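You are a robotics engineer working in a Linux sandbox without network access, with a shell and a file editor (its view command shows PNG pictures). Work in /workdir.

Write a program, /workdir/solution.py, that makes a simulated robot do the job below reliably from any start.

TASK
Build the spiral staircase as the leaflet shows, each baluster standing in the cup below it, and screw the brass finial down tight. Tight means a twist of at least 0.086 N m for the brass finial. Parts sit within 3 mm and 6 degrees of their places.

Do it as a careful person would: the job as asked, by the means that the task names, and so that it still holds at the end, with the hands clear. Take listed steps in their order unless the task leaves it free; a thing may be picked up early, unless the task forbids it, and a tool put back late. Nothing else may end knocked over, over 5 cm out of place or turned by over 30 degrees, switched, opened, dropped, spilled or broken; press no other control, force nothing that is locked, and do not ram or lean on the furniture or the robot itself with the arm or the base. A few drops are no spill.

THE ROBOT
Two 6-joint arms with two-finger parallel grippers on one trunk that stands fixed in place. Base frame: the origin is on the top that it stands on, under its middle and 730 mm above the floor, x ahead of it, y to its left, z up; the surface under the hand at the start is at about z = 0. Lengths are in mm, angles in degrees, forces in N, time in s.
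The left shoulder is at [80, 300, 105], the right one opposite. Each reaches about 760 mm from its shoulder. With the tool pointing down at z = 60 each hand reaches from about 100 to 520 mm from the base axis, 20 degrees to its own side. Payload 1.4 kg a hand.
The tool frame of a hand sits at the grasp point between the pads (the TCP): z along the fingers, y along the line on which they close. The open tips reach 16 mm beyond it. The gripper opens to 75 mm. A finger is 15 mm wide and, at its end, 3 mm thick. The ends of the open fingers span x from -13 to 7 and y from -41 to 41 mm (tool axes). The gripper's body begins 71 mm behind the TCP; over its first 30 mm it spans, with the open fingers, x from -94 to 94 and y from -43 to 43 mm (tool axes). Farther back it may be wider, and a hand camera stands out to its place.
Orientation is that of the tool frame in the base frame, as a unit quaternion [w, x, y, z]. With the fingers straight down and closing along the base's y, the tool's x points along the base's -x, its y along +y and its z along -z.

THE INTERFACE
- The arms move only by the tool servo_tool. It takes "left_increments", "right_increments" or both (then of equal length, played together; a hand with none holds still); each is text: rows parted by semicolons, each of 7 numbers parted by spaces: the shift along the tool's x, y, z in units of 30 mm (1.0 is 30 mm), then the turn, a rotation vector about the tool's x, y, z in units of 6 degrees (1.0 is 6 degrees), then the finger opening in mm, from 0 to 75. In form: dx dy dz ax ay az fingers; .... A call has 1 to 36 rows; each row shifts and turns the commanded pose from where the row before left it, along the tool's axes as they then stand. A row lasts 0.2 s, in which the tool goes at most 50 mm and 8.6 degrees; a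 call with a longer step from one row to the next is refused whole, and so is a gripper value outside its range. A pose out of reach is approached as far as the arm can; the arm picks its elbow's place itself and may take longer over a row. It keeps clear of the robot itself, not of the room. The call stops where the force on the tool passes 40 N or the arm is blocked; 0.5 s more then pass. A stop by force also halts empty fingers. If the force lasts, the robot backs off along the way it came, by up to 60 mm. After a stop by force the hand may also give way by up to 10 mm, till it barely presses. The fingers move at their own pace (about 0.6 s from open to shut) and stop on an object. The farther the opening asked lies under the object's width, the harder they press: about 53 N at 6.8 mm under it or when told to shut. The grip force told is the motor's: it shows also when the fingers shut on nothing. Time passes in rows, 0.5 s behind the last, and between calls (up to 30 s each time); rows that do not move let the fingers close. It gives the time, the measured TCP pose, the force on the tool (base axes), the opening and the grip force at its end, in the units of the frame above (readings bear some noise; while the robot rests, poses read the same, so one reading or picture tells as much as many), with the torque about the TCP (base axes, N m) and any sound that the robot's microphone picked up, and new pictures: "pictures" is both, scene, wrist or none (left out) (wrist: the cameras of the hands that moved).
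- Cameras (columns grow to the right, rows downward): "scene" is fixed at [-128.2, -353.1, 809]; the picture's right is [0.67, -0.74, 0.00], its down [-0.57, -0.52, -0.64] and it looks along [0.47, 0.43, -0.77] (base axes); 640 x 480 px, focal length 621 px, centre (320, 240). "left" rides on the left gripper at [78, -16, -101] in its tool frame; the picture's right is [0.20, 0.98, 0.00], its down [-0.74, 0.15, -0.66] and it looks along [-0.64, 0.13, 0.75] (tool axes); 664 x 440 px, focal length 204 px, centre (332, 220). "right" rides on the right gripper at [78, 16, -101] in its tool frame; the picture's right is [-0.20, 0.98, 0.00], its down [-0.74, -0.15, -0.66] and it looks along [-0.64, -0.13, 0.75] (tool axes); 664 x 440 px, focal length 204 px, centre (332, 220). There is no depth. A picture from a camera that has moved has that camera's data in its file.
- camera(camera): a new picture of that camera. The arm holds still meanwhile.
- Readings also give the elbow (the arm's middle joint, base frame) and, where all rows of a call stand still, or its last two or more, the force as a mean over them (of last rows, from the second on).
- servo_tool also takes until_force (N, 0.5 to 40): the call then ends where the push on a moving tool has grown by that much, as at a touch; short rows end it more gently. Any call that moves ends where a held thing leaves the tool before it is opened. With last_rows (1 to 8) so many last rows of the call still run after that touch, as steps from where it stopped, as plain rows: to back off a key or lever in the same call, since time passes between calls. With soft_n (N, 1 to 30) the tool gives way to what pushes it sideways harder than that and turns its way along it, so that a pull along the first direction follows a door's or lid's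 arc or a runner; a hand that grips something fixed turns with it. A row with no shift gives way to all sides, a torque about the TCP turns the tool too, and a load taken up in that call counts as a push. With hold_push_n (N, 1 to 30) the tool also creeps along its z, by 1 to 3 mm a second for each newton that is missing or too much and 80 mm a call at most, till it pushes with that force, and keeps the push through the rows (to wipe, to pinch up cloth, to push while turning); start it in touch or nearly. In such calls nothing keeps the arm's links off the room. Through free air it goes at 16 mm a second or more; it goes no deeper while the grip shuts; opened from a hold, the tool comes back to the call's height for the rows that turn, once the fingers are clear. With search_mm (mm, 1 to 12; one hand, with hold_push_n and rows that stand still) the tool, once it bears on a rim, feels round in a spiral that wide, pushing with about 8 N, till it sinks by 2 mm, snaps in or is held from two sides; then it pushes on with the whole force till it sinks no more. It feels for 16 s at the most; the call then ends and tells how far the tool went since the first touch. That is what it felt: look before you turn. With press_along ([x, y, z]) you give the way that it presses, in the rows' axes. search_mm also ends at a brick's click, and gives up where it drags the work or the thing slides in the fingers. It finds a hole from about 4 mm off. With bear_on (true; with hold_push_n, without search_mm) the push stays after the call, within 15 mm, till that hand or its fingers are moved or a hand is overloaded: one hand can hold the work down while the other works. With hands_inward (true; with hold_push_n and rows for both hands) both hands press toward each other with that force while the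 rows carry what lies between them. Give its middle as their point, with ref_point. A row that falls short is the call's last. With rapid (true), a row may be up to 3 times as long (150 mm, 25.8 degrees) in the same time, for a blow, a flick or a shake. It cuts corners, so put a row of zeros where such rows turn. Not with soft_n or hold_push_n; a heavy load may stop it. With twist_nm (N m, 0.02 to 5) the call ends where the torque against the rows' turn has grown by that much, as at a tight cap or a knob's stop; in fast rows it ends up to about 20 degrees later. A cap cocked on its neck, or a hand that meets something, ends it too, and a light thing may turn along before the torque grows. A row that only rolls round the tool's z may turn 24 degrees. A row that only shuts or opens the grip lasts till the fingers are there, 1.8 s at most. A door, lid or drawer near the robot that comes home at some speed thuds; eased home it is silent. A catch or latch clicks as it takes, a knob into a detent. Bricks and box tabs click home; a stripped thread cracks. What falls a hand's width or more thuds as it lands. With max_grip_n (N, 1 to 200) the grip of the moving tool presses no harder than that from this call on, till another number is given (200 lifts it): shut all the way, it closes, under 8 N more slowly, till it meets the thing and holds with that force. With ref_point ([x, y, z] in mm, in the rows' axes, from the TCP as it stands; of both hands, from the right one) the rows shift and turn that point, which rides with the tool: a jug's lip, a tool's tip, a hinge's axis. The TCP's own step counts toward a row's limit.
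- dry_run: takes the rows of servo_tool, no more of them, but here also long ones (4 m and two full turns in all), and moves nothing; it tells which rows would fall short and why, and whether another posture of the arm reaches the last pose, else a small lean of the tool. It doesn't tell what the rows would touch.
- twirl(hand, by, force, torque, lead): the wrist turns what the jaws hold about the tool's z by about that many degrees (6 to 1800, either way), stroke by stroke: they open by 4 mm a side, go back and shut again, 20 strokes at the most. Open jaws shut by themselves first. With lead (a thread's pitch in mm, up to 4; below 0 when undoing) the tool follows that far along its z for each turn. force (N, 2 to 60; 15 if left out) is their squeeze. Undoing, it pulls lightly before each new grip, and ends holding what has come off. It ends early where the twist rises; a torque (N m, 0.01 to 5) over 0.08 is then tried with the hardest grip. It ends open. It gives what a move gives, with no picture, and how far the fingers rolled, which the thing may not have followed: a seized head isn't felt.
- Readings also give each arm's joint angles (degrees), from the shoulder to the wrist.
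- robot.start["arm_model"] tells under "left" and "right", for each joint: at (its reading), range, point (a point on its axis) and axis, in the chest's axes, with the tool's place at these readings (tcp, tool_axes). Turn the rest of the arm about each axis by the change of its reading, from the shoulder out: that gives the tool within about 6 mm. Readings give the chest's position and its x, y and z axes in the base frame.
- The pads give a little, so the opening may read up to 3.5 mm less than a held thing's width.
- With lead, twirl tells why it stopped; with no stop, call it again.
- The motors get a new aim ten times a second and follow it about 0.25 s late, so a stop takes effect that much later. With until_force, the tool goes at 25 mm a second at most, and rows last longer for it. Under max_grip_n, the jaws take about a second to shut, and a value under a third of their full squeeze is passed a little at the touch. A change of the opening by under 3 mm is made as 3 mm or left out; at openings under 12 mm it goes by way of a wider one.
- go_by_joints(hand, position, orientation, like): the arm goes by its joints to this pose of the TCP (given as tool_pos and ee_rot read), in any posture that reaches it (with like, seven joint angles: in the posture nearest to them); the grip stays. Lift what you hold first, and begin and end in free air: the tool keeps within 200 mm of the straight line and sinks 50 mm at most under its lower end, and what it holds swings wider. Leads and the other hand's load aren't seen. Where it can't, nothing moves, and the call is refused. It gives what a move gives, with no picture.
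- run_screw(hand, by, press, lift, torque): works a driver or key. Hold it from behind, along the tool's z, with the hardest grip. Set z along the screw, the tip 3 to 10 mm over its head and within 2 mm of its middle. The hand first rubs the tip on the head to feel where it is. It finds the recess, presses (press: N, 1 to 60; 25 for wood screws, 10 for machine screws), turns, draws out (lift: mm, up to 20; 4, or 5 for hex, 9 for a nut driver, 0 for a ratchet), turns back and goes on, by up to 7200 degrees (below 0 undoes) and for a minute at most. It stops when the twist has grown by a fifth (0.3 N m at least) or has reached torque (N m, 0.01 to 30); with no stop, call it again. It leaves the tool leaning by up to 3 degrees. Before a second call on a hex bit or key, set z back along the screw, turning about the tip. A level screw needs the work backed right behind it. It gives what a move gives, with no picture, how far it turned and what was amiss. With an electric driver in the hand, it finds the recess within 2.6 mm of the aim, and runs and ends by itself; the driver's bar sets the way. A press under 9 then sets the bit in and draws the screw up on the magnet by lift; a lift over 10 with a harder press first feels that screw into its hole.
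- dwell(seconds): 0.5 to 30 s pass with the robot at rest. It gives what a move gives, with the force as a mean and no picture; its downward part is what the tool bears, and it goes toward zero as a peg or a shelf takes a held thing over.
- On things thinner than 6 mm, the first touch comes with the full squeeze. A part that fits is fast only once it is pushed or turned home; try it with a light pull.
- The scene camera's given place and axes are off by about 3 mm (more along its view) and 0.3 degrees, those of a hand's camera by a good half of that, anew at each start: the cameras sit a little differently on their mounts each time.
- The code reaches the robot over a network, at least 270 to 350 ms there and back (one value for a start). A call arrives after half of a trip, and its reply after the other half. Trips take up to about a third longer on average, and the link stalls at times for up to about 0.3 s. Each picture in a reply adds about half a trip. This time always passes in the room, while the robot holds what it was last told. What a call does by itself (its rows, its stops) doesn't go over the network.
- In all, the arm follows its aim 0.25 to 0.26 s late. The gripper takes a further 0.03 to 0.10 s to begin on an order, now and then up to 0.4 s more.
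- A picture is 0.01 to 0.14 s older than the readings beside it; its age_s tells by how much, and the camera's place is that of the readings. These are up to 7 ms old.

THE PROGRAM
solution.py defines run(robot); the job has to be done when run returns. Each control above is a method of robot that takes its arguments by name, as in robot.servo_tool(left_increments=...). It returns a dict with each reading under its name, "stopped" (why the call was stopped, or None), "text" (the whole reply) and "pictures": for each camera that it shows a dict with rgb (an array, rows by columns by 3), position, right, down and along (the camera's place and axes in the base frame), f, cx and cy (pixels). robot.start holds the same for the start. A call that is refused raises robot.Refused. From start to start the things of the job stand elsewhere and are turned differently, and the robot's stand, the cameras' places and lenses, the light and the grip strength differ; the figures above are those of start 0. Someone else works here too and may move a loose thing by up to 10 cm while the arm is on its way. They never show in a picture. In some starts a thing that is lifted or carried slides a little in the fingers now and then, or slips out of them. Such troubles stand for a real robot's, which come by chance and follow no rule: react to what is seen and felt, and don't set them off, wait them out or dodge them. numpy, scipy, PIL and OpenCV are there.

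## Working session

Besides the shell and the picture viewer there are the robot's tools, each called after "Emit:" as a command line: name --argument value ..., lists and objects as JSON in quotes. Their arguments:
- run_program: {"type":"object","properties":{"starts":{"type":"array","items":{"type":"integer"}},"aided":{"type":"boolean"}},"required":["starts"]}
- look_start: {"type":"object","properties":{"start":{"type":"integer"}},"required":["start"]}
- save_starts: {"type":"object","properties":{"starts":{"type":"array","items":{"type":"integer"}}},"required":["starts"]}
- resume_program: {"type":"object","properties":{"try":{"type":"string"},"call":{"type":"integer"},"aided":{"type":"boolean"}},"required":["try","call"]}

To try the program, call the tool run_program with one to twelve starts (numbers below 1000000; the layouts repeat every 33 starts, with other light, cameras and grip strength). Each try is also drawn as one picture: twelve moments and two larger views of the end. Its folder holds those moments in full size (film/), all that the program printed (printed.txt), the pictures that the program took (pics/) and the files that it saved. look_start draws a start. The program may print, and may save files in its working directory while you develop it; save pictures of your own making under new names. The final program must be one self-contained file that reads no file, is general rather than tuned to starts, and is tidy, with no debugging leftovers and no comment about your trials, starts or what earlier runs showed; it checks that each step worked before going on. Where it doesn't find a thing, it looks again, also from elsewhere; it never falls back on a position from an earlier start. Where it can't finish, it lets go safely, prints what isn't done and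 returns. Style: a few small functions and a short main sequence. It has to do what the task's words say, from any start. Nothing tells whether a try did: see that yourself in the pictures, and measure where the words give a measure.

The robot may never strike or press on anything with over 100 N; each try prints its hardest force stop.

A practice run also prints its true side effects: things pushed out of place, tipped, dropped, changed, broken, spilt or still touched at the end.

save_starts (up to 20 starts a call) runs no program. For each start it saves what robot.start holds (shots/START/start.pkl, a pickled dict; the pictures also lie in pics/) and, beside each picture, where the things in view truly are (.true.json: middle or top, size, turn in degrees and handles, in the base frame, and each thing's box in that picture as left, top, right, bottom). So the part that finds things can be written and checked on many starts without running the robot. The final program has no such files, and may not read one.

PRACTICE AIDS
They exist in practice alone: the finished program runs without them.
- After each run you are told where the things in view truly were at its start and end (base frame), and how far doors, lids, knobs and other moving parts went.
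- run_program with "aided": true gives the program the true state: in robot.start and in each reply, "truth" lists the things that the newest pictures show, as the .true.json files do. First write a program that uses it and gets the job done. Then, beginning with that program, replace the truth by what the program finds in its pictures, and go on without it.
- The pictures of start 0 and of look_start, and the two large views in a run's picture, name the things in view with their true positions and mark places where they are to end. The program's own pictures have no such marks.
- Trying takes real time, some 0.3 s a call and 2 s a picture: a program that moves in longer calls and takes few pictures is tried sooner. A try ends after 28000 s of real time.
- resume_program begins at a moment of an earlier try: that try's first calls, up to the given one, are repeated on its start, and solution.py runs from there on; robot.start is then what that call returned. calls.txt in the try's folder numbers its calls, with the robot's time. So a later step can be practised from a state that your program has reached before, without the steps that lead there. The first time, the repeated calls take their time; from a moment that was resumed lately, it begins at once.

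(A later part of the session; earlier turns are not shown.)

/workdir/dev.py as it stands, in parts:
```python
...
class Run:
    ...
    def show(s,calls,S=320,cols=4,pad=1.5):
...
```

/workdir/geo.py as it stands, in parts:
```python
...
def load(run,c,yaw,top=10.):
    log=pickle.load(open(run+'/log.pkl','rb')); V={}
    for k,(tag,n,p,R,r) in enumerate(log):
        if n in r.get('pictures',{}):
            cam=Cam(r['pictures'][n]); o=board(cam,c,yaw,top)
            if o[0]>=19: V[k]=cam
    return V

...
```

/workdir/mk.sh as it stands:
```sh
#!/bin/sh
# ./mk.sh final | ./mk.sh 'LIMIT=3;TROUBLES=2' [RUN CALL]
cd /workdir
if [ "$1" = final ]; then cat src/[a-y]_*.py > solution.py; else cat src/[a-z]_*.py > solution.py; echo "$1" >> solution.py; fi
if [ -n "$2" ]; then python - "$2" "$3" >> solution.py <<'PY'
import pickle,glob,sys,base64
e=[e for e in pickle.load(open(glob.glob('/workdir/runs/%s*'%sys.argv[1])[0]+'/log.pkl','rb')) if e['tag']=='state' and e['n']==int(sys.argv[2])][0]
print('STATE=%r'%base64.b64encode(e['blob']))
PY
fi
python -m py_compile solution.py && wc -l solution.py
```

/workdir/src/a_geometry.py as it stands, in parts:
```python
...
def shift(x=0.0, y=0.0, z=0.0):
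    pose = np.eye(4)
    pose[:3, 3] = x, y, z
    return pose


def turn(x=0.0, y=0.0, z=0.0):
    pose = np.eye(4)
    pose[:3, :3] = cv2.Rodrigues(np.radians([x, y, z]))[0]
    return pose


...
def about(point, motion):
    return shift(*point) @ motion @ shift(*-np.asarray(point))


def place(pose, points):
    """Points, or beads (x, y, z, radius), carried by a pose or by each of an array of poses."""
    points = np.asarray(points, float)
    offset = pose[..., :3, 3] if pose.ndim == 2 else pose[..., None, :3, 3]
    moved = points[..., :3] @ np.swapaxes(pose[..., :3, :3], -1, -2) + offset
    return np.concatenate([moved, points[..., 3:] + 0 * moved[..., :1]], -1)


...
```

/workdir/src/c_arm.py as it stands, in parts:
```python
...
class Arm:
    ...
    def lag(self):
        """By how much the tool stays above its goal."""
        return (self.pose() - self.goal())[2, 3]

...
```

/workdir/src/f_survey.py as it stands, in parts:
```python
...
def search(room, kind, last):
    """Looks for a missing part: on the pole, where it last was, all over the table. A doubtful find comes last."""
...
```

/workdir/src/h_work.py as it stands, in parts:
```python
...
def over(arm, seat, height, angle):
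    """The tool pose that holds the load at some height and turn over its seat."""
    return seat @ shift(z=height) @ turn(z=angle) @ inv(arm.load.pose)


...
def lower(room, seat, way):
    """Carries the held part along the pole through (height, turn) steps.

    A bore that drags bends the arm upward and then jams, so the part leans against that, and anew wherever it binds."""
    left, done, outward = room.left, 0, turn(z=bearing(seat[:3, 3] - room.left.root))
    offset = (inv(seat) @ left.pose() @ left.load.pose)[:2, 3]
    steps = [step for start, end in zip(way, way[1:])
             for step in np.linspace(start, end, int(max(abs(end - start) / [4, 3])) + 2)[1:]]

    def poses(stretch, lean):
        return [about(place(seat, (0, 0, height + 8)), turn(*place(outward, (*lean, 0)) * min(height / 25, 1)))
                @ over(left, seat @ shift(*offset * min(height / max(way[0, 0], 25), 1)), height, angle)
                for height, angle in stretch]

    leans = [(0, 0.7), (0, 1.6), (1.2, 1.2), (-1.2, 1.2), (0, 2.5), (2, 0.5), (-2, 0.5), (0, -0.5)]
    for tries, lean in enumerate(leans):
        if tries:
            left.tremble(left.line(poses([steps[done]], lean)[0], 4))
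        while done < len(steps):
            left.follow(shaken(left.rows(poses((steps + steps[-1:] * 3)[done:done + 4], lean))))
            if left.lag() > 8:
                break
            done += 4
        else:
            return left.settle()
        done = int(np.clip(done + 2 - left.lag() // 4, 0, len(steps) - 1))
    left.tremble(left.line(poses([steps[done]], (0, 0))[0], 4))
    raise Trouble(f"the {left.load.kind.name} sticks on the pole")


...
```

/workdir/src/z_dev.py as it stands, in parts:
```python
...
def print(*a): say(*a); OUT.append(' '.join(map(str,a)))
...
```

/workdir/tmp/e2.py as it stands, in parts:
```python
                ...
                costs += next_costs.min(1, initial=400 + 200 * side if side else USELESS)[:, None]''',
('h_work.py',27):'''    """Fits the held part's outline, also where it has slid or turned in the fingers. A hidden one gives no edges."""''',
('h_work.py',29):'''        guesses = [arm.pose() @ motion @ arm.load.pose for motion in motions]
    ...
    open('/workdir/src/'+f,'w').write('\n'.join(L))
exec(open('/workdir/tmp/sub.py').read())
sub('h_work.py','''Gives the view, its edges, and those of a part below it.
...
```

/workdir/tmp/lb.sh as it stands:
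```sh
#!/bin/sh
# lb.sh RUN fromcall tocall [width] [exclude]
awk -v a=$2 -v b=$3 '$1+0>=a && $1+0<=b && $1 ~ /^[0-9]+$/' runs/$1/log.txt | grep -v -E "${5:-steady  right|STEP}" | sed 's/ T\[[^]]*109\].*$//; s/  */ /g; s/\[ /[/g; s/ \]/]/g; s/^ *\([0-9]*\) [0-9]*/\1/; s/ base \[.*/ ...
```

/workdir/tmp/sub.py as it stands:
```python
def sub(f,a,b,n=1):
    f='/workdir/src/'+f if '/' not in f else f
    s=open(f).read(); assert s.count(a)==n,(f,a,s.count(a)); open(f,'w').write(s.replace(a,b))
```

View /workdir/tmp/a.png

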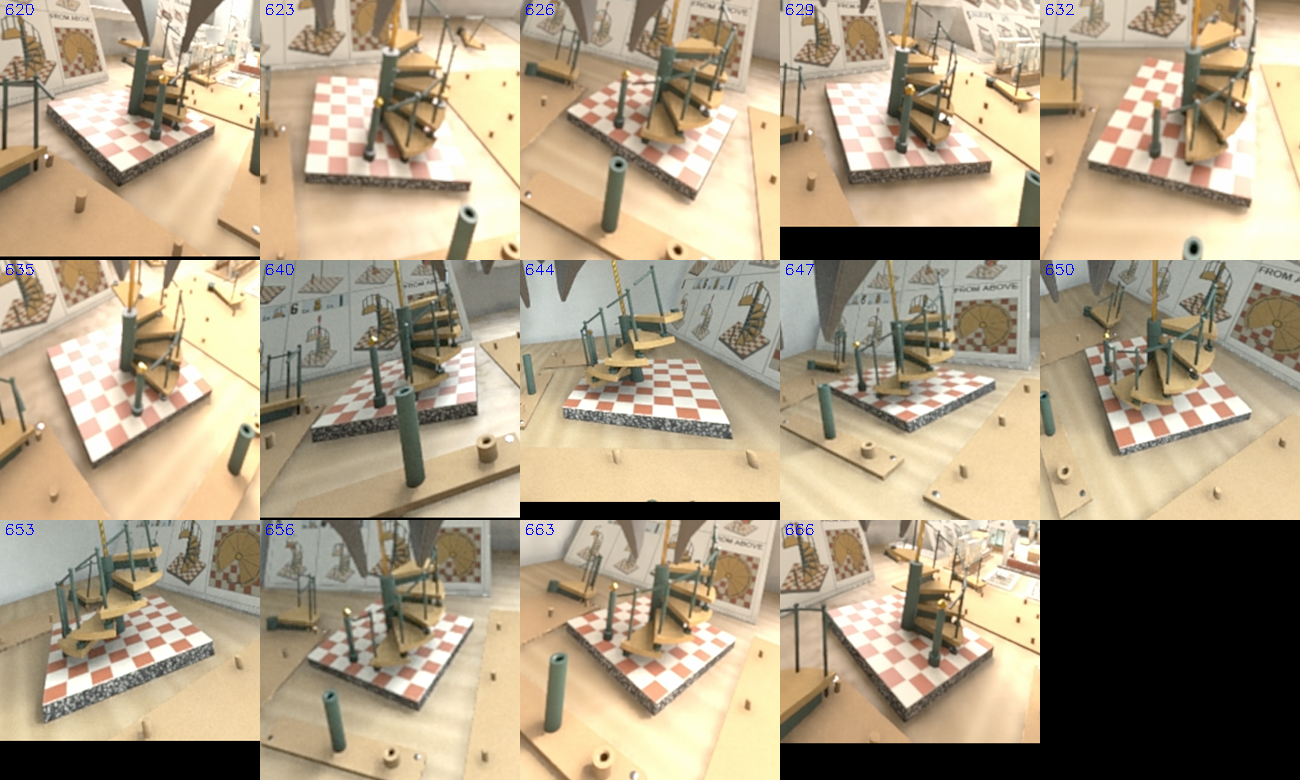

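```bash
cd /workdir && python - <<'E' | cut -c1-230
import glob,re
n=0;tot=0
for f in sorted(glob.glob('runs/04[0-8]_*/log.txt')):
    L=open(f).read().splitlines(); grip=''
    for l in L:
        if ' take left' in l: grip=l.split(']')[-1]
        m=re.search(r'lags (.*) way (.*)',l)
        if m:
            v=[int(x) for x in m[1].split()]; tot+=1; w=eval(m[2])
            if min(v)<-9 or (w[0][0]<30 and len(v)>9 ): print(f[5:-8],l.split()[0],grip,v,m[2]); n+=1
print(n,tot)
E
```

```text
040_start0 378  [-2, -3, -2, -2, -2, 0, 1, 3, 4, 4, 1, 6] [[6.0, 88.0], [7.0, 0.0]]
040_start0 450  [0, 0, 0, -1, 1, -1, -3, -1, -1, 0, 0, 1, 2] [[6.0, 127.0], [7.0, 0.0]]
040_start1 347  [-4, -4, -4, 0, 0, -1, -1, -1, 0, 0, 0, -2, 2, 1, 3, 1, 1, -1, -2] [[7.0, 157.0], [7.0, 0.0]]
040_start1 432  [-4, -2, -3, 0, 1, 1, 2, 1, 2, 2, 3, 4, 4, 1] [[7.0, 121.0], [7.0, 0.0]]
040_start11 361  [-3, -8, -1, -2, -1, -1, 2, 0, 1, 3, 2, 0] [[7.0, 86.0], [7.0, 0.0]]
040_start14 426  [-10, -2, 9, 7, 0] [[8.0, 27.0], [7.0, 0.0]]
040_start14 518  [-3, -3, -4, -4, -5, 0, -2, 0, 2, 3, -1, 1] [[2.0, 10.0], [7.0, 0.0]]
040_start2 232  [-11, -2, -1, 0, 2, 6, 10, 3, 8, 16, 2, 3, 5, 3, 4, 4, 4, -1] [[193.0, 120.0], [7.0, 120.0]]
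040_start2 261  [-5, -5, -5, -5, -4, -4, -3, -3, -2, -2, -3, -2, -3] [[7.0, 121.0], [7.0, 0.0]]
040_start21 531  [-2, -3, -4, 1, -3, -2, -1, 0, 2, 2, 2, 4, 4] [[7.0, 117.0], [7.0, 0.0]]
040_start21 704  [-2, 0, 0, -1, 0, -1, 0, 3, 2, 3] [[11.0, 173.0], [7.0, 85.0]]
040_start4 550  [-5, -1, -5, -5, -4, -2, -2, -2, 0, 2, 2] [[5.0, 102.0], [7.0, 0.0]]
040_start5 551  [-5, -4, -4, -6, -2, -3, -2, -2, -1, 2, 2, 2, 2, 1] [[6.0, 123.0], [7.0, 0.0]]
040_start7 340  [-6, -5, -4, 0, 1, 0, 0, -1, 1, -1, 1, 3, 2, 3, 4, 5, 7, 7, 5, 1, -2] [[7.0, 174.0], [7.0, 35.0]]
040_start8 780  [5, -6, 1, 3, 7, 20, 9, 4, -3, -1, 11, 11, 11, 11, 11, 11, 11, 11, 11, 10, 10, 10, 10, 10, 0, 0] [[21.0, 3.0], [7.0, 0.0]]
041_start0 376  [-8, -8, -5, -4, -3, -5, -4, -1, -1, -1, -1, 1, 1, 0, 4] [[5.0, 121.0], [7.0, 0.0]]
041_start0 469  [1, 2, 1, 1, 2, -2, -2, -1, 1, 1, 3, 2, 4] [[8.0, 126.0], [7.0, 0.0]]
041_start1 332  [-4, -4, -3, -2, 0, 0, 0, -1, -1, 1, 2, 1, 2, 3, 5, 3, 4, 3, 1] [[5.0, 157.0], [7.0, 0.0]]
041_start1 410  [-3, 0, -3, -1, 0, 1, 2, 1, 1, 1, 2, 4, 2, 1] [[8.0, 120.0], [7.0, 0.0]]
041_start1 811  [0, -1, 0, 0, 2, 1, 1, 1, 0, -3, -2, -2, -1] [[6.0, 127.0], [7.0, 0.0]]
041_start23 222  [-2, 0, 1, 1, 1, 2, 2, -1, 0, 0, -1] [[2.0, 101.0], [7.0, 0.0]]
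041_start23 832  [-3, -3, -5, -3, -1, -5, -4, -4, -3, -2, -2, -3] [[9.0, 110.0], [7.0, 0.0]]
041_start28 268  [-7, -6, -7, -7, -7, -5, -4, 1, 0, 0, 1, 2, 7, 4, 6, 3, 3] [[4.0, 129.0], [7.0, 0.0]]
041_start28 340  [1, 0, 1, 1, 2, 1, 2, 1, 3, 4, 4] [[8.0, 106.0], [7.0, 0.0]]
041_start28 747  [-3, -3, -2, -1, 0, 0, 0, 1, 1, 0, -1, -1, 1] [[11.0, 120.0], [7.0, 0.0]]
041_start29 203  [-11, -1, 1, -1, 0, 0, 0, -1, 0, 1, 1, 3, 2, 4, 2] [[193.0, 5.0], [7.0, 0.0]]
041_start29 368  [-5, -7, -6, -2, -2, -2, -3, -3, -4, -4, -3, -2, -1, 0, -1, 1, 2, -2, -4, -7, -6] [[6.0, 171.0], [7.0, 35.0]]
041_start29 473  [-4, -3, 1, 0, -1, -1, 1, -2, -1, -1, 0, 1, 1, 2, 3, 4, -1, 6] [[8.0, 139.0], [7.0, 0.0]]
041_start30 506  [0, 2, 2, 2, 3, 4, 4, 5, 4, 4, 4] [[7.0, 85.0], [7.0, 0.0]]
041_start30 916  [0, -2, -5, -6, -5, -5, -5, -2, -2, -1, 0] [[8.0, 105.0], [7.0, 0.0]]
041_start31 444  [-5, -5, -5, -5, -3, -1, 1, 2, 2, 4] [[7.0, 97.0], [7.0, 0.0]]
041_start6 394  [-6, -5, -3, 0, -4, -5, -3, -2, -2, -1, 0, 1, 1, 3, 0] [[4.0, 126.0], [7.0, 10.0]]
042_start0 371  [-6, -10, -3, -5, -4, -2, -2, 0, 0, 2, 3, 7, 4, 0] [[4.0, 107.0], [7.0, 0.0]]
042_start0 463  [-1, -1, -2, -2, -1, -5, -5, -3, -1, -2, -1, 0, 0] [[8.0, 124.0], [7.0, 0.0]]
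042_start13 351  [-1, -5, -2, -6, 0, 1, 0, 1, 1, 3, 2, 2, 4, 6, 2, -4, -7, 7, 2] [[2.0, 148.0], [7.0, 35.0]]
042_start16 385  [-4, -5, -4, -2, -1, 0, 2, 2, 2, 4, 4, -1, 13, 2, -6, -5] [[5.0, 111.0], [7.0, 30.0]]
042_start16 501  [-5, -6, -2, -4, -1, -1, 1, 1, 2, 3, 3, -1, 4] [[6.0, 98.0], [7.0, 0.0]]
042_start17 450  [-2, -2, -3, -5, -2, -6, -4, -5, -2, -1, 0, 0, -3] [[7.0, 120.0], [7.0, 0.0]]
042_start18 315  [-2, -4, -7, -12, -11, -12, -1, -2, -3, 0, 0, 0, 2, 2, 3, 5, 5, 6, 1, 0, -1, 6] [[5.0, 154.0], [7.0, 0.0]]
042_start3 178  [-11, 0, 6, 0, 1, 2, 0, 3, 8, 7, 6, 4, 7, 6, 4, 3, 0, -1] [[193.0, -65.0], [7.0, 0.0]]
042_start30 459  [-5, -3, -6, -3, -3, -6, -4, -3, -1, -1, 0, 1, 1, 3, 1, -1] [[2.0, 133.0], [7.0, 20.0]]
042_start30 591  [-1, -1, -2, -3, -6, -7, -7, -7, -5, -4, -2, -2, -1] [[8.0, 127.0], [7.0, 0.0]]
042_start32 555  [-4, -4, -5, -7, -5, -4, -1, 0, 0, -4] [[5.0, 93.0], [7.0, 0.0]]
042_start32 626  [-1, -1, -2, -1, 1, -2, -2, -1, -2, -1, 0, 0] [[3.0, 112.0], [7.0, 0.0]]
042_start8 385  [-6, -4, -4, -2, -1, 0, 1, 1, 2, 3] [[6.0, 85.0], [7.0, 0.0]]
044_start37 450  [-1, 0, 0, -1, -3, -5, -7, -7, -7, -5, -3, -4, -2, -1, 2] [[9.0, 140.0], [7.0, 0.0]]
044_start38 636  [-1, -2, -2, -4, -3, 0, -1, -1, -1, 2, 4, 5, 4, 7] [[8.0, 132.0], [7.0, 0.0]]
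044_start40 368  [-6, -6, 0, -2, -2, -2, -4, -1, -4, -3, -3, -1, 1, 1, 2, 4, 4, 4, -1, -3] [[4.0, 175.0], [7.0, 35.0]]
044_start44 387  [-7, -6, -2, 1, -2, -2, -1, 0, 1, 1, 2, 1, 3] [[7.0, 100.0], [7.0, 0.0]]
044_start52 165  [-11, -2, -4, -1, -2, -2, -1, -2, -2, -4, -1, 0, 1, 2, 0] [[193.0, 5.0], [7.0, 0.0]]
044_start52 512  [-6, -9, -5, -1, -3, -2, 0, 2, 2, 2, 2, 4, 4, 3] [[5.0, 106.0], [7.0, 0.0]]
044_start53 313  [-5, -6, -6, -7, -1, 0, -3, -2, 0, 1, 1, 2, 2, 2, 6, 2, -4, -5] [[2.0, 145.0], [7.0, 40.0]]
044_start54 774  [2, -1, -1, -2, -3, -2, 1, 1, 4, 6, 4, 5, 6] [[9.0, 120.0], [7.0, 0.0]]
044_start54 968  [-3, -2, -3, -3, 1, -2, -3, -1, -1, 0, 1, -2] [[8.0, 110.0], [7.0, 0.0]]
044_start54 1067  [-1, -1, -2, 0, 5, 3, 0, 1, 3, 3] [[2.0, 93.0], [7.0, 0.0]]
044_start57 398  [-5, -5, -5, 1, 0, 0, 0, 1, 1, 2, 2, 4, 1, 3, 4] [[2.0, 105.0], [7.0, 0.0]]
048_start100 335  [-4, -4, -1, 1, -1, 2, 1, 1, 1, 2, 2, 1, 3, 2, 2, 3, 3, 4, 0] [[6.0, 156.0], [7.0, 0.0]]
048_start100 409  [-2, -3, -1, -1, 0, 1, 0, 2, 1, 3, 2, 5, 4, 2] [[7.0, 122.0], [7.0, 0.0]]
048_start100 753  [-4, -3, -3, -1, 0, 0, 0, -2, -4, -2, -3, -3, -1] [[1.0, 121.0], [7.0, 0.0]]
048_start101 584  [-2, -7, -6, -4, -3, -2, 0, 0, 2, -1] [[2.0, 86.0], [7.0, 0.0]]
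048_start103 362  [-5, -7, -2, -2, -3, -6, -5, -4, -4, -4, -3, -2, 0, 1, -2, -5] [[8.0, 140.0], [7.0, 25.0]]
048_start103 477  [-4, -1, 0, -3, -5, -4, -3, -2, -2, 0, 1, 1] [[10.0, 111.0], [7.0, 0.0]]
048_start104 772  [-1, 0, -1, -1, -1, 0, 2, 1, 2, 3, 4, 5, 6, 5] [[8.0, 129.0], [7.0, 0.0]]
048_start105 188  [-10, -1, -1, 1, 1, 1, 2, 0, 1, 1, 1, 4, 2, 3, 1] [[193.0, 5.0], [7.0, 0.0]]
048_start105 395  [-4, -6, -4, -6, -4, -3, 1, 0, 1, 1, 2, -1] [[5.0, 112.0], [7.0, 10.0]]
048_start105 610  [-5, -6, -6, -3, -5, 3, -1, -1, 0, 2, 1, 2, 2, -1, -1, -1] [[7.0, 171.0], [7.0, 120.0]]
048_start105 640  [-2, -2, 0, -1, -1, -4, -3, -3, 0, 0, 0, 1] [[5.0, 115.0], [7.0, 0.0]]
048_start121 367  [-4, -6, 0, -1, -1, -2, -1, 0, -1, -1, 0, 1, 0, 2, 3, 0, 6, -1] [[8.0, 134.0], [7.0, 0.0]]
048_start122 178  [-4, -1, 1, 0, 1, 2, 2, 2, 0, -1, 1, 0] [[1.0, 104.0], [7.0, 0.0]]
048_start122 680  [-1, -2, -3, -3, -1, -2, -3, -2, -3, -1, 0, -1] [[8.0, 111.0], [7.0, 0.0]]
048_start125 255  [-3, -3, -3, -3, -2, -1, -1, -2, -1, -1, -1, -1, -2, -1] [[3.0, 130.0], [7.0, 0.0]]
048_start128 165  [-10, -2, 0, 0, 0, -1, -2, -1, -1, -1, 1, 1, 2, 1, 1] [[193.0, 5.0], [7.0, 0.0]]
048_start128 383  [-10, -20, -24, -24, -23, -22, -22, -21, -20, -21, -29, -32, -33, -29, -26, -23, -20, -18, -16, -3, 11, 10, 11, 9, 8, 10, 9, 10, -12, -20, -23, -24, -22, -22, -20, -20, -9, 1, 9, 5, 10, 8, 7] [[40.0, 42.0], [7.0,
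048_start128 465  [-11, -23, -33, -40, -40, -36, -31, -27, -24, -22, -20, -14, -1, 12, 12, 9, 8, 9, 8, 8, 8, 22, -8, -17, -11, -5, -5, -2, 0, -1, 2, 1, 2, 1, 3, 2, 4, 2, 1] [[38.0, 37.0], [7.0, 150.0]]
048_start128 548  [-11, -21, -28, -35, -34, -34, -35, -36, -36, -29, -29, -22, -21, -18, -16, -4, 8, 8, 7, 21, 10, 9, 11, 9, 10, 2, 5, 9, 9, 9, 9, 4] [[37.0, 53.0], [7.0, 55.0]]
75 715
```

```bash
cd /workdir && export OMP_NUM_THREADS=1 && cat > tmp/s128b.py <<'E'
exec(open('dev.py').read())
R=Run('048_start128')
R.show([319,322,326,365,384,414,447,497],S=380,pad=1.7)
E
python tmp/s128b.py 2>&1 | cut -c1-900
```

```text
(no output)
```

View /workdir/tmp/a.png

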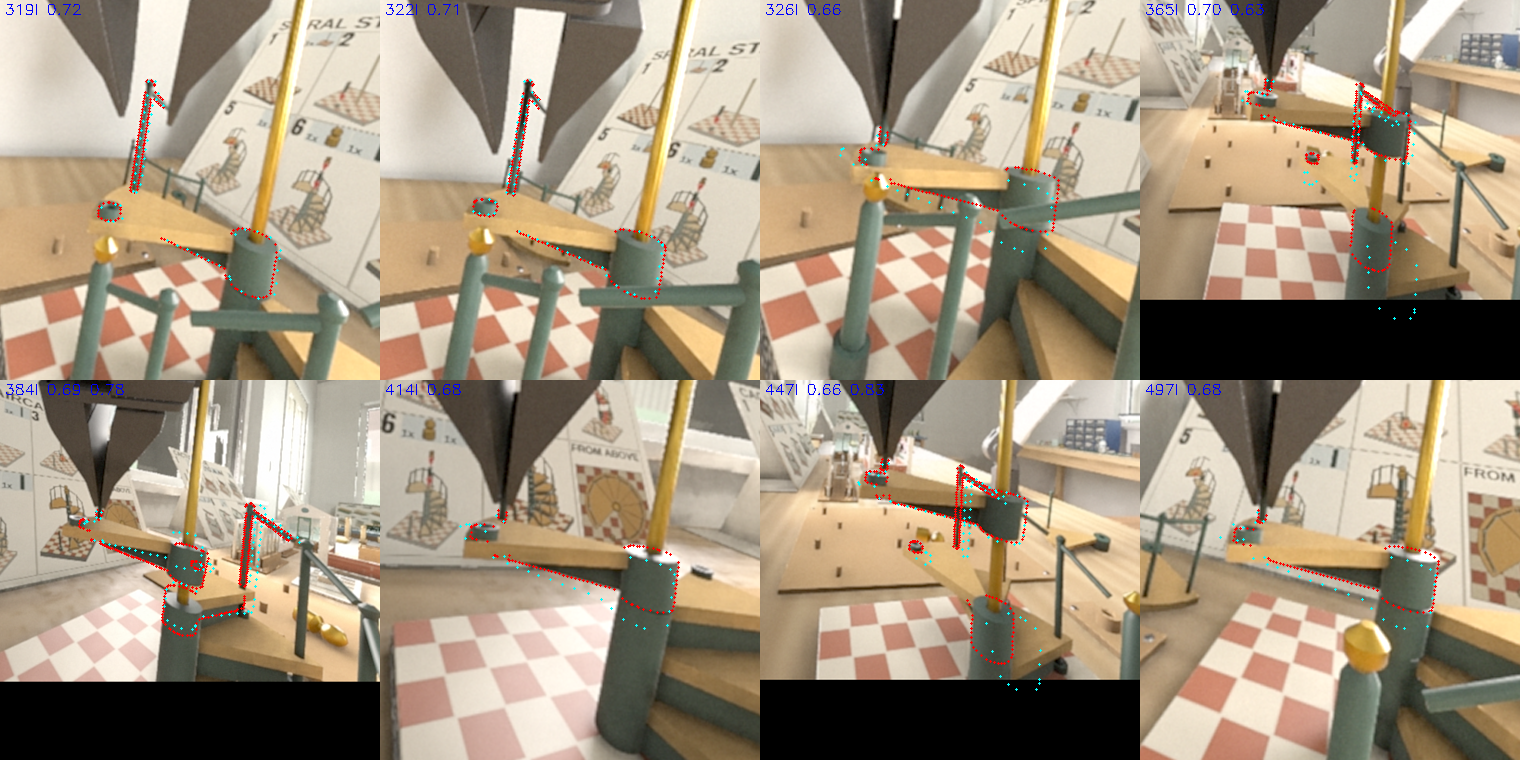

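```bash
cd /workdir && sh tmp/lb.sh 048_start122 300 365 170; echo; sh tmp/lb.sh 048_start124 300 372 170; echo; sh tmp/lb.sh 048_start125 470 600 170
```

```text
310 lags -0 3 4 4 5 4 2 5 4 -1 -1 way [[159.0, 70], [7.0, 25]]
310 set_home 25.0
311 sight [-0 -0 5] a23 hand[0 1 1][0 0 -0] w2 lag[-0 -0 -1] Lt0.89 Lt0.89
315 accept False [-0 0 -0] [0 2 24] tread [383 129 83] y-177 T[375 126 84] y-177 t2 Lt0.96 Lt0.87
315 take left tread@[413 138 48] b-140/50 True
320 refit True tread [383 130 84] y-176 T[375 126 84] y-177 t2 lag[-0 -0 -3] Lt0.95
322 refit True tread [383 130 83] y-176 T[375 126 84] y-177 t2 lag[-0 0 -2] Lt0.96
327 took hand[-0 0 1][-0 0 -0] w3 Lt0.90
327 lower [412 137 48] ..
331 lags -0 0 1 way [[7.0, 25], [7.0, 0]]
331 set_home 0.0
332 Trouble: the tread has turned in the fingers.
332 steady left
335 sight [0 -0 -2] a-0 hand[-23 -9 17][-16 16 -9] w3 lag[0 -0 0] Lt0.61 Lt0.75 Lt0.70 Lt1.00
335 lower [414 137 48] [[-1 -2]
337 lags -2 way [[-2.0, -2], [7.0, -2]]
337 set_home -2.0
338 Trouble: the tread has turned in the fingers.
338 steady left
341 sight [0 -0 15] a-0 hand[0 1 0][2 0 -0] w3 lag[0 0 -1] Lt0.54 Lt0.68 Lt0.71 Lt0.76
341 lower [413 138 48] [[15 -0]
343 lags 3 way [[16.0, -0], [7.0, -0]]
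343 set_home -0.2
344 sight [0 -0 -0] a1 hand[0 1 -6][2 1 1] w3 lag[-0 0 -0] Lt0.76 Lt1.00
348 accept True [0 -0 0] [-1 2 0] tread [382 143 83] y159 T[374 139 84] y159 t2 Lt0.83 Lt0.96
348 relocate 
351 take left tread@[272 1 3] 78/40 False
355 refit True tread [279 -29 43] y-90 T[270 -32 42] y-90 t0 lag[0 0 -0] Lt0.92
357 refit True tread [279 -29 42] y-90 T[270 -32 42] y-90 t0 lag[-0 0 -1] Lt0.94
359 refit True tread [279 -30 43] y-90 T[270 -32 42] y-90 t0 lag[0 0 -1] Lt0.95
365 took hand[-0 -0 0][-0 0 -0] w2 Lt0.92
365 thread 40.0

300 sight [-0 -1 166] a55 hand[0 2 -1][2 -0 -0] w2 lag[-0 0 0] Lt0.90 Lr0.98
303 sight [0 0 157] a54 hand[0 2 -1][2 -0 -0] w2 lag[-0 -0 0] Lt0.87 Lr0.99
305 sight [-1 0 145] a55 hand[0 2 -1][2 -0 -0] w2 lag[0 0 1] Lt0.91 Lr0.98
305 lower [354 322 65] ..
316 lags 2 1 1 1 1 4 4 1 1 -0 way [[142.0, 55], [7.0, 20]]
316 set_home 20.0
317 sight [0 0 7] a19 hand[1 2 -1][3 -0 0] w2 lag[0 -1 1] Lt0.75 Lt0.97
321 accept False [-0 0 0] [0 2 20] tread [333 298 101] y-143 T[336 302 101] y-144 t2 Lt0.90 Lt0.92
321 take left tread@[355 322 66] b-155/50 True
326 refit True tread [333 300 100] y-142 T[336 302 101] y-144 t2 lag[-0 -2 -1] Lt0.80
329 refit True tread [333 300 100] y-142 T[336 302 101] y-144 t2 lag[0 -0 -1] Lt0.86
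333 took hand[1 1 1][1 -1 -1] w2 Lt0.80
333 lower [354 321 65] ..
337 lags -5 -3 -3 way [[3.0, 21], [7.0, 0]]
337 set_home 0.0
338 sight [0 -0 3] a-6 hand[-3 6 0][3 -2 -8] w3 lag[-5 2 -2] Lt0.71 Lt0.39
340 Trouble: the tread has turned in the fingers.
340 steady left
343 sight [0 -0 -0] a4 hand[-7 -4 9][-3 6 -0] w3 lag[0 -0 -0] Lt0.76 Lt0.42 Lt0.88 Lt0.00
343 lower [350 321 65] ..
346 lags -2 -2 way [[0.0, 5], [7.0, 0]]
346 set_home 0.0
347 sight [0 0 0] a9 hand[-1 -20 3][-2 2 17] w3 lag[2 -2 -1] Lt0.70 Lt0.35 Lt0.39 Lt0.60
349 sight [0 -0 9] a17 hand[4 -24 7][-4 3 22] w2 lag[1 -0 -1] Lt0.84 Lt0.86
351 sight [0 -0 7] a5 hand[2 -19 7][-4 3 17] w3 lag[-1 3 0] Lt0.66 Lt0.90
356 accept True [-0 0 0] [-0 1 0] tread [310 321 98] y-168 T[314 325 101] y-170 t2 Lt0.91 Lt0.83
356 relocate 
367 take left tread@[357 193 5] 78/35 False
371 refit True tread [363 163 41] y-89 T[362 168 42] y-90 t0 lag[-0 0 -1] Lt0.91

472 took hand[-0 -15 2][-4 1 11] w3 Ll0.81
472 put_down left [212 -116 1]
480 refit True landing [180 -88 37] y100 T[176 -89 36] y99 t15 lag[0 1 -0] Ll0.87
480 take left landing@[214 -114 9] -90/40 False
485 refit True landing [181 -88 36] y99 T[176 -89 36] y99 t15 lag[-1 -0 0] Ll0.80
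487 refit True landing [180 -89 37] y99 T[176 -89 36] y99 t15 lag[-1 1 -1] Ll0.80
492 took hand[-2 -1 3][-0 2 -1] w5 Ll0.84
492 thread 60.0
498 Trouble: the base is not where it should be.
498 steady left
501 relocate 
504 thread 60.0
510 Trouble: the base is not where it should be.
510 steady left
513 relocate 
516 set_aside left
516 put_down left [117 -60 1]
525 refit True landing [153 -72 35] y-59 T[148 -71 35] y-59 t6 lag[0 -0 0] Lr0.00 Ll0.92 Lt0.00 Ll0.96
525 take left landing@[117 -60 2] -23/40 False
530 refit True landing [154 -72 35] y-59 T[148 -71 35] y-59 t6 lag[0 0 -1] Ll0.95
532 refit True landing [154 -72 35] y-59 T[148 -71 35] y-59 t6 lag[-0 1 -1] Ll0.97
535 refit True landing [154 -73 35] y-59 T[148 -71 35] y-59 t6 lag[-0 1 -1] Ll0.97
540 took hand[0 0 1][0 0 -0] w2 Ll0.93
540 thread 5.0
546 Trouble: the landing has turned in the fingers.
546 steady left
549 relocate 
562 thread 5.0
569 Trouble: the base is not where it should be.
569 steady left
572 relocate 
585 set_aside left
585 put_down left [114 -11 17]
593 refit True landing [151 -29 32] y-61 T[145 -28 33] y-61 t11 lag[-0 -0 0] Lr0.44 Ll0.83 Lt0.22 Ll0.97
593 take left landing@[113 -16 1] -23/40 False
597 refit True landing [151 -30 33] y-61 T[145 -28 33] y-61 t11 lag[-0 0 -1] Ll0.93
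599 refit True landing [150 -30 33] y-61 T[145 -28 33] y-61 t11 lag[-0 0 -1] Ll0.97
```

```bash
cd /workdir && export OMP_NUM_THREADS=1 && cat > tmp/s128b.py <<'E'
exec(open('dev.py').read())
R=Run('048_start128')
R.show([466,469,473,551,582,587,604,608,611],S=300,pad=1.6,cols=5)
E
python tmp/s128b.py 2>&1 | cut -c1-900
```

```text
(no output)
```

View /workdir/tmp/a.png

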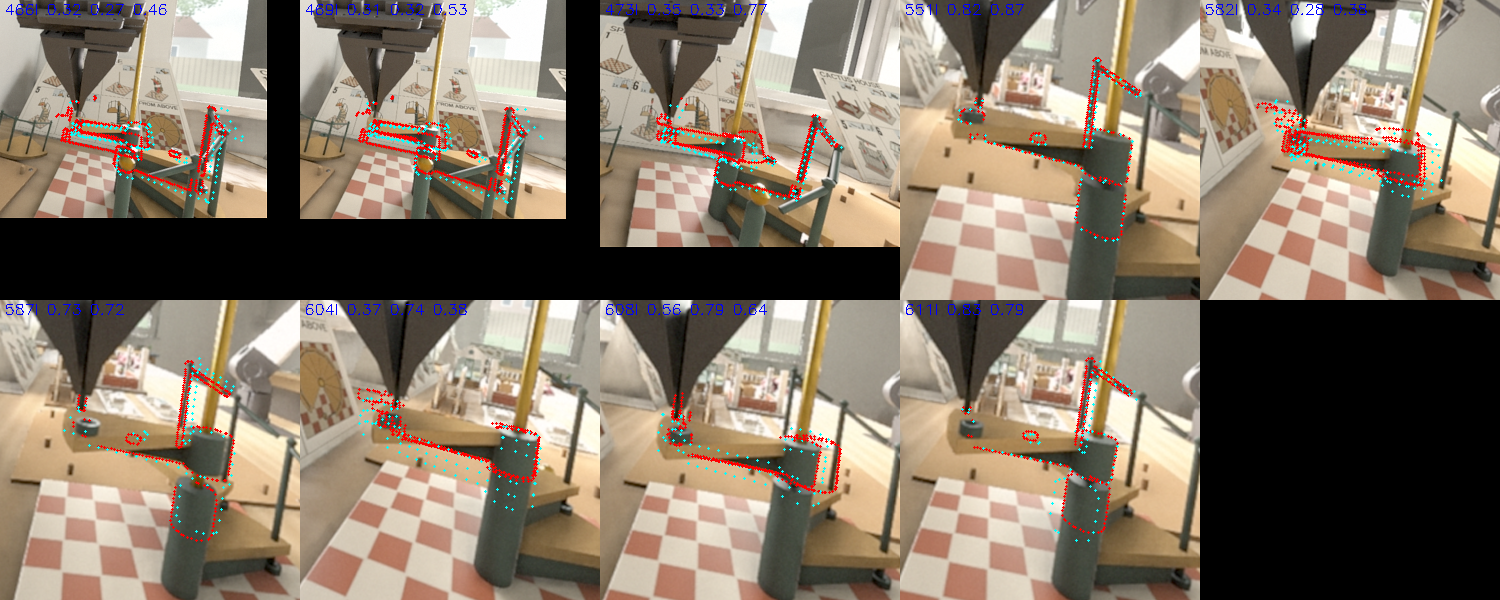

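```bash
cd /workdir && cat > tmp/st1.py <<'E'
import glob,re,collections,numpy as np
S=collections.defaultdict(list)
for f in sorted(glob.glob('runs/04[01248]_*/log.txt')):
    L=open(f).read().splitlines(); cur=None
    for l in L:
        m=re.search(r' take left (tread|landing)@\[.*\] (\S+) (True|False)',l)
        if m: cur=dict(run=f[5:-8].replace('start',''),n=l.split()[0],g=m[2],kind=m[1],thr=m[3]=='True',tr=0,lag=0,took=None,tur=None); continue
        if not cur: continue
        if 'Trouble' in l: cur['tr']+=1
        m=re.search(r'took hand\[(.*?)\]\[(.*?)\] w(\S+)',l)
        if m: cur['took']=np.array((m[1]+' '+m[2]+' '+m[3]).split(),float)
        m=re.search(r'lags (.*) way (.*)',l)
        if m: cur['lag']=min(cur['lag'],*[int(x) for x in m[1].split()]); w=eval(m[2]); cur['tur']=w[0][1]-w[1][1]
        if ' accept' in l or 'put_down' in l:
            if cur['thr']: S[cur['kind'][0]+' '+cur['g'].split('/')[0]].append(cur)
            cur=None
for g,v in sorted(S.items()):
    T=np.array([c['took'] for c in v if c['took'] is not None])
    print(g,len(v),'trouble',[c['run']+':'+c['n'] for c in v if c['tr']],'mean',T.mean(0).round(1),'sd',T.std(0).round(1),'minlag',np.mean([c['lag'] for c in v]).round(1))
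E
python tmp/st1.py | cut -c1-330
```

```text
(no output)
```

```bash
cd /workdir && sed -i 's/(tread|landing)@\\\[\.\*\\\] (\\S+) (True|False)/(tread|landing)@\\[.*\\] +(\\S+) +(True|False)/' tmp/st1.py && grep -n "take left" tmp/st1.py | cut -c1-150; grep " take left" runs/048_start122/log.txt | head -5; ls -d runs/04[01248]_* | wc -l
```

```text
6:        m=re.search(r' take left (tread|landing)@\[.*\] +(\S+) +(True|False)',l)
60
```

```bash
cd /workdir && sed -i 's/ take left (tread/ take +left (tread/' tmp/st1.py && python tmp/st1.py | cut -c1-330
```

```text
l -203 7 trouble [] mean [-0.9  0.9 -0.6  0.  -0.2 -1.1  2.7] sd [0.9 0.3 0.8 0.2 0.4 0.3 0.2] minlag -2.0
l -23 4 trouble [] mean [ 0.2  1.3  0.7 -0.2 -0.7 -0.4  2.6] sd [0.5 0.5 0.5 0.3 0.4 0.1 0.1] minlag -4.5
l -90 13 trouble [] mean [-0.9 -0.2  1.3  0.1  0.9  0.5  5.4] sd [0.4 0.9 1.1 0.7 0.3 0.7 0.2] minlag -2.5
l 90 2 trouble [] mean [-1.   1.   1.4  0.6  0.4 -0.4  5.2] sd [0.8 0.  0.3 0.  0.5 0.5 0.1] minlag -3.5
t -102 21 trouble ['040_14:373'] mean [ 1.5  0.3  0.6  0.2 -0.5 -0.   2.9] sd [0.7 1.4 1.2 1.2 0.3 0.3 0.1] minlag -2.4
t 78 35 trouble [] mean [ 0.5  0.3  0.3  0.2 -0.1 -0.8  3. ] sd [0.4 1.  1.4 1.  0.3 0.9 0.1] minlag -1.7
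t b-140 2 trouble ['048_122:315'] mean [ 0.   1.2  1.6 -0.   0.2 -1.   3. ] sd [0.1 0.6 0.  0.4 0.6 0.2 0.1] minlag -2.0
t b-155 10 trouble ['048_124:321'] mean [ 1.   0.6  0.6  1.5 -2.1 -0.2  2.9] sd [0.8 1.  1.  0.6 0.9 0.8 0.1] minlag -1.9
t b-170 4 trouble [] mean [ 1.9  0.2 -0.4  0.8 -0.7  0.   2.9] sd [0.4 0.3 0.5 0.4 0.2 0.2 0.1] minlag -3.2
t b-50 4 trouble [] mean [-0.8 -0.6  0.4  1.4  0.3  1.4  2.9] sd [0.6 1.3 0.8 0.3 0.4 0.9 0.1] minlag -3.5
t b-65 52 trouble ['042_8:361', '044_54:747', '048_128:314', '048_128:401', '048_128:484', '048_128:591'] mean [ 0.1 -1.1  0.5  0.8  0.   1.   2.9] sd [0.9 2.1 1.2 1.5 0.7 1.6 0.3] minlag -7.1
t b-80 30 trouble ['040_21:605', '042_30:658'] mean [ 0.2 -1.3  0.6  0.5  0.2  1.1  2.9] sd [0.5 2.5 1.1 1.  0.5 1.2 0.1] minlag -3.5
t b-95 9 trouble ['040_11:431', '044_42:543'] mean [ 0.2 -1.5 -0.   0.3 -0.3  1.5  2.9] sd [0.4 2.5 2.  1.  0.9 1.2 0.1] minlag -3.8
t e-12 2 trouble ['040_9:301'] mean [ 0.7 -1.7  1.1 -1.3 -0.3 -1.3 25.9] sd [0. 0. 0. 0. 0. 0. 0.] minlag -3.5
t h-30 1 trouble [] mean [ 0.1  0.   0.  -0.2 -0.1 -0.1 16.8] sd [0. 0. 0. 0. 0. 0. 0.] minlag -10.0
t h0 5 trouble [] mean [ 0.2 -0.2  0.3 -0.2 -0.5 -0.4 17. ] sd [0.7 0.6 0.9 0.2 1.1 0.1 0.1] minlag -1.0
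t h15 2 trouble [] mean [-0.6 -2.8  2.4 -0.6  0.6 -4.1 16. ] sd [1.1 0.3 1.2 0.4 1.2 0.7 0. ] minlag -3.0
```

```bash
cd /workdir && cat > tmp/e1.py <<'E'
exec(open('/workdir/tmp/sub.py').read())
sub('h_work.py','''    A bore that drags bends the arm upward and then jams, so the part leans against that, and anew wherever it binds."""''',
'''    A bore that drags bends the arm and then jams, so the part leans against that, and anew wherever it binds."""''')
sub('h_work.py','''    steps = [step for start, end in zip(way, way[1:])
''','''    steps = [(*step, -1 if end[0] > start[0] + 7 else 1) for start, end in zip(way, way[1:])
''')
sub('h_work.py','''        return [about(place(seat, (0, 0, height + 8)), turn(*place(outward, (*lean, 0)) * min(height / 25, 1)))
                @ over(left, seat @ shift(*offset * min(height / max(way[0, 0], 25), 1)), height, angle)
                for height, angle in stretch]
''','''        return [about(place(seat, (0, 0, height + 8)), turn(*place(outward, (*lean, 0)) * down * min(height / 25, 1)))
                @ over(left, seat @ shift(*offset * min(height / max(way[0, 0], 25), 1)), height, angle)
                for height, angle, down in stretch]
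''')
sub('h_work.py','''            if left.lag() > 8:
                break
''','''            if not -13 < left.lag() < 8:
                break
''')
sub('h_work.py','''done + 2 - left.lag() // 4''','''done + 2 - abs(left.lag()) // 4''')
E
python tmp/e1.py && ./mk.sh 'LIMIT=5;TROUBLES=3' 048_start128 326
```

```text
2185 solution.py
```

Emit:
resume_program --try "048_start128" --call 326 --aided true

```text
start 128: the program ran to its end; ended at 1058 s after 51 calls; force stops 0; side effects: stair tread is still touched; picture: runs/049_start128/film.png
truly, at the start (base frame, mm): tiled stair base middle [376.0, 129.0, 109.0], turned -89.0 degrees; stair tread middle [270.0, -32.0, 42.0], turned -90.0 degrees; stair tread middle [136.0, -48.0, 35.0], turned -32.0 degrees; stair tread middle [152.0, 152.0, 35.0], turned -130.0 degrees; stair tread middle [362.0, -129.0, 42.0], turned -90.0 degrees; stair tread middle [457.0, -24.0, 40.0], turned -165.0 degrees; stair tread middle [485.0, -150.0, 41.0], turned 49.0 degrees; stair tread middle [254.0, 293.0, 42.0], turned -169.0 degrees; stair landing middle [440.0, 280.0, 33.0], turned 162.0 degrees; pole sleeve middle [242.0, 120.0, 33.0], turned -90.0 degrees; newel post middle [242.0, 70.0, 39.0], turned -90.0 degrees; brass finial middle [339.0, -57.0, 14.0], turned 154.0 degrees; glazed side panel middle [433.0, -294.0, 45.0], turned -90.0 degrees; glazed side panel middle [471.0, -294.0, 45.0], turned -90.0 degrees; glazed roof panel middle [352.0, -282.0, 9.0], turned -90.0 degrees; glazed roof panel middle [260.0, -282.0, 9.0], turned -90.0 degrees
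truly, at the end (base frame, mm): tiled stair base middle [370.0, 156.0, 113.0], turned -103.0 degrees; stair tread middle [339.0, 149.0, 55.0], turned -178.0 degrees; stair tread middle [136.0, -48.0, 35.0], turned -32.0 degrees; stair tread middle [152.0, 152.0, 35.0], turned -130.0 degrees; stair tread middle [348.0, 135.0, 71.0], turned -147.0 degrees; stair tread middle [361.0, 127.0, 87.0], turned -117.0 degrees; stair tread middle [343.0, 167.0, 127.0], turned 144.0 degrees; stair tread middle [254.0, 293.0, 42.0], turned -169.0 degrees; stair landing middle [440.0, 280.0, 33.0], turned 162.0 degrees; pole sleeve middle [242.0, 120.0, 33.0], turned -90.0 degrees; newel post middle [317.0, 188.0, 54.0], turned -119.0 degrees; brass finial middle [339.0, -57.0, 14.0], turned 154.0 degrees; glazed roof panel middle [260.0, -282.0, 9.0], turned -90.0 degrees; cactus house footing middle [320.0, -490.0, 56.0], turned -90.0 degrees; glazed roof panel middle [352.0, -282.0, 9.0], turned -90.0 degrees; glazed side panel middle [433.0, -294.0, 45.0], turned -90.0 degrees
built 4 real 187 troubles 3 ['Trouble: the tread has turned in the fingers.']
```

```bash
cd /workdir && sed 's/  */ /g; s/\[ /[/g; s/ \]/]/g' runs/049_start128/log.txt | cut -c1-230; python - <<'E' | cut -c1-200
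import pickle,numpy as np
np.set_printoptions(precision=1,suppress=True,linewidth=200)
for e in pickle.load(open('/workdir/runs/049_start128/log.pkl','rb')):
    if e['tag']=='rest': print(e['n'],e['lag'],e['q']-e['aim'])
E
```

```text
 326 910 STEP 5 tread cpu 1 mem 102
 326 910 lower [380. 133.9 65.] ..
 348 980 Trouble: the tread sticks on the pole.
 348 980 steady left
 349 981 steady right
 350 983 STEP 5 tread cpu 7 mem 115
 351 983 sight [-0. -0. 13.5] a189.2 hand[-7.3 -12.7 -3.9][-4.6 -3.1 -2.4] w2.9 lag[-9.8 2.6 -3.4] Lt0.25 Lt0.26 Lt0.37 Lt0.19 base [379. 134.9] T[383 147 113] y-95 t2
 351 983 lower [379. 134.9 65.] ..
 372 1049 Trouble: the tread sticks on the pole.
 372 1049 steady left
 373 1050 steady right
 374 1052 STEP 5 tread cpu 12 mem 143
 375 1052 Trouble: the tread has turned in the fingers.
 375 1052 steady left
 376 1056 steady right
 377 1058 STEP 5 tread cpu 14 mem 143
329 [-6.7 -1.  -2.1] [ 0.3 -0.3  0.2  0.9 -1.7  0.2]
332 [-8.8  0.8 -2.3] [ 0.3 -0.3  0.3  1.6 -1.7  0.7]
335 [-9.1  1.8 -4.8] [-0.1 -0.2  0.6  1.3 -2.3  0.9]
337 [-8.2  4.3 -2.5] [-0.1 -0.4  0.6  1.8 -1.4  1. ]
340 [-9.1  3.5 -1.8] [-0.  -0.4  0.4  1.9 -1.6  0.4]
343 [-10.6   3.4  -3.8] [-0.2 -0.4  0.6  1.8 -2.6  0.6]
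345 [-7.7  6.6 -2.2] [-0.3 -0.7  1.1  1.5 -1.   1.3]
348 [-9.6  2.3 -3.5] [-0.  -0.3  0.5  1.6 -2.1  0.6]
354 [-9.4  1.5 -3.3] [ 0.1  0.1  0.2  1.6 -1.8 -0.7]
356 [-8.5  2.7 -0.9] [ 0.  -0.7  0.6  1.3 -1.5 -0.4]
359 [-13.1   3.6  -2.6] [ 0.1 -0.5  0.5  2.3 -2.2 -0.8]
361 [-11.1   4.4  -0.2] [ 0.2 -0.8  0.7  2.1 -1.2  0.5]
364 [-12.1   4.5  -1. ] [ 0.4 -0.9  0.9  2.  -1.1 -0.9]
367 [-14.1   2.5  -3.3] [ 0.1 -0.5  0.5  2.3 -3.   0.1]
370 [-11.    4.1  -3.8] [-0.1 -0.1  0.6  2.  -1.9 -0.4]
372 [-12.5   4.7  -0.7] [ 0.  -0.6  0.3  2.6 -1.9 -0.4]
```

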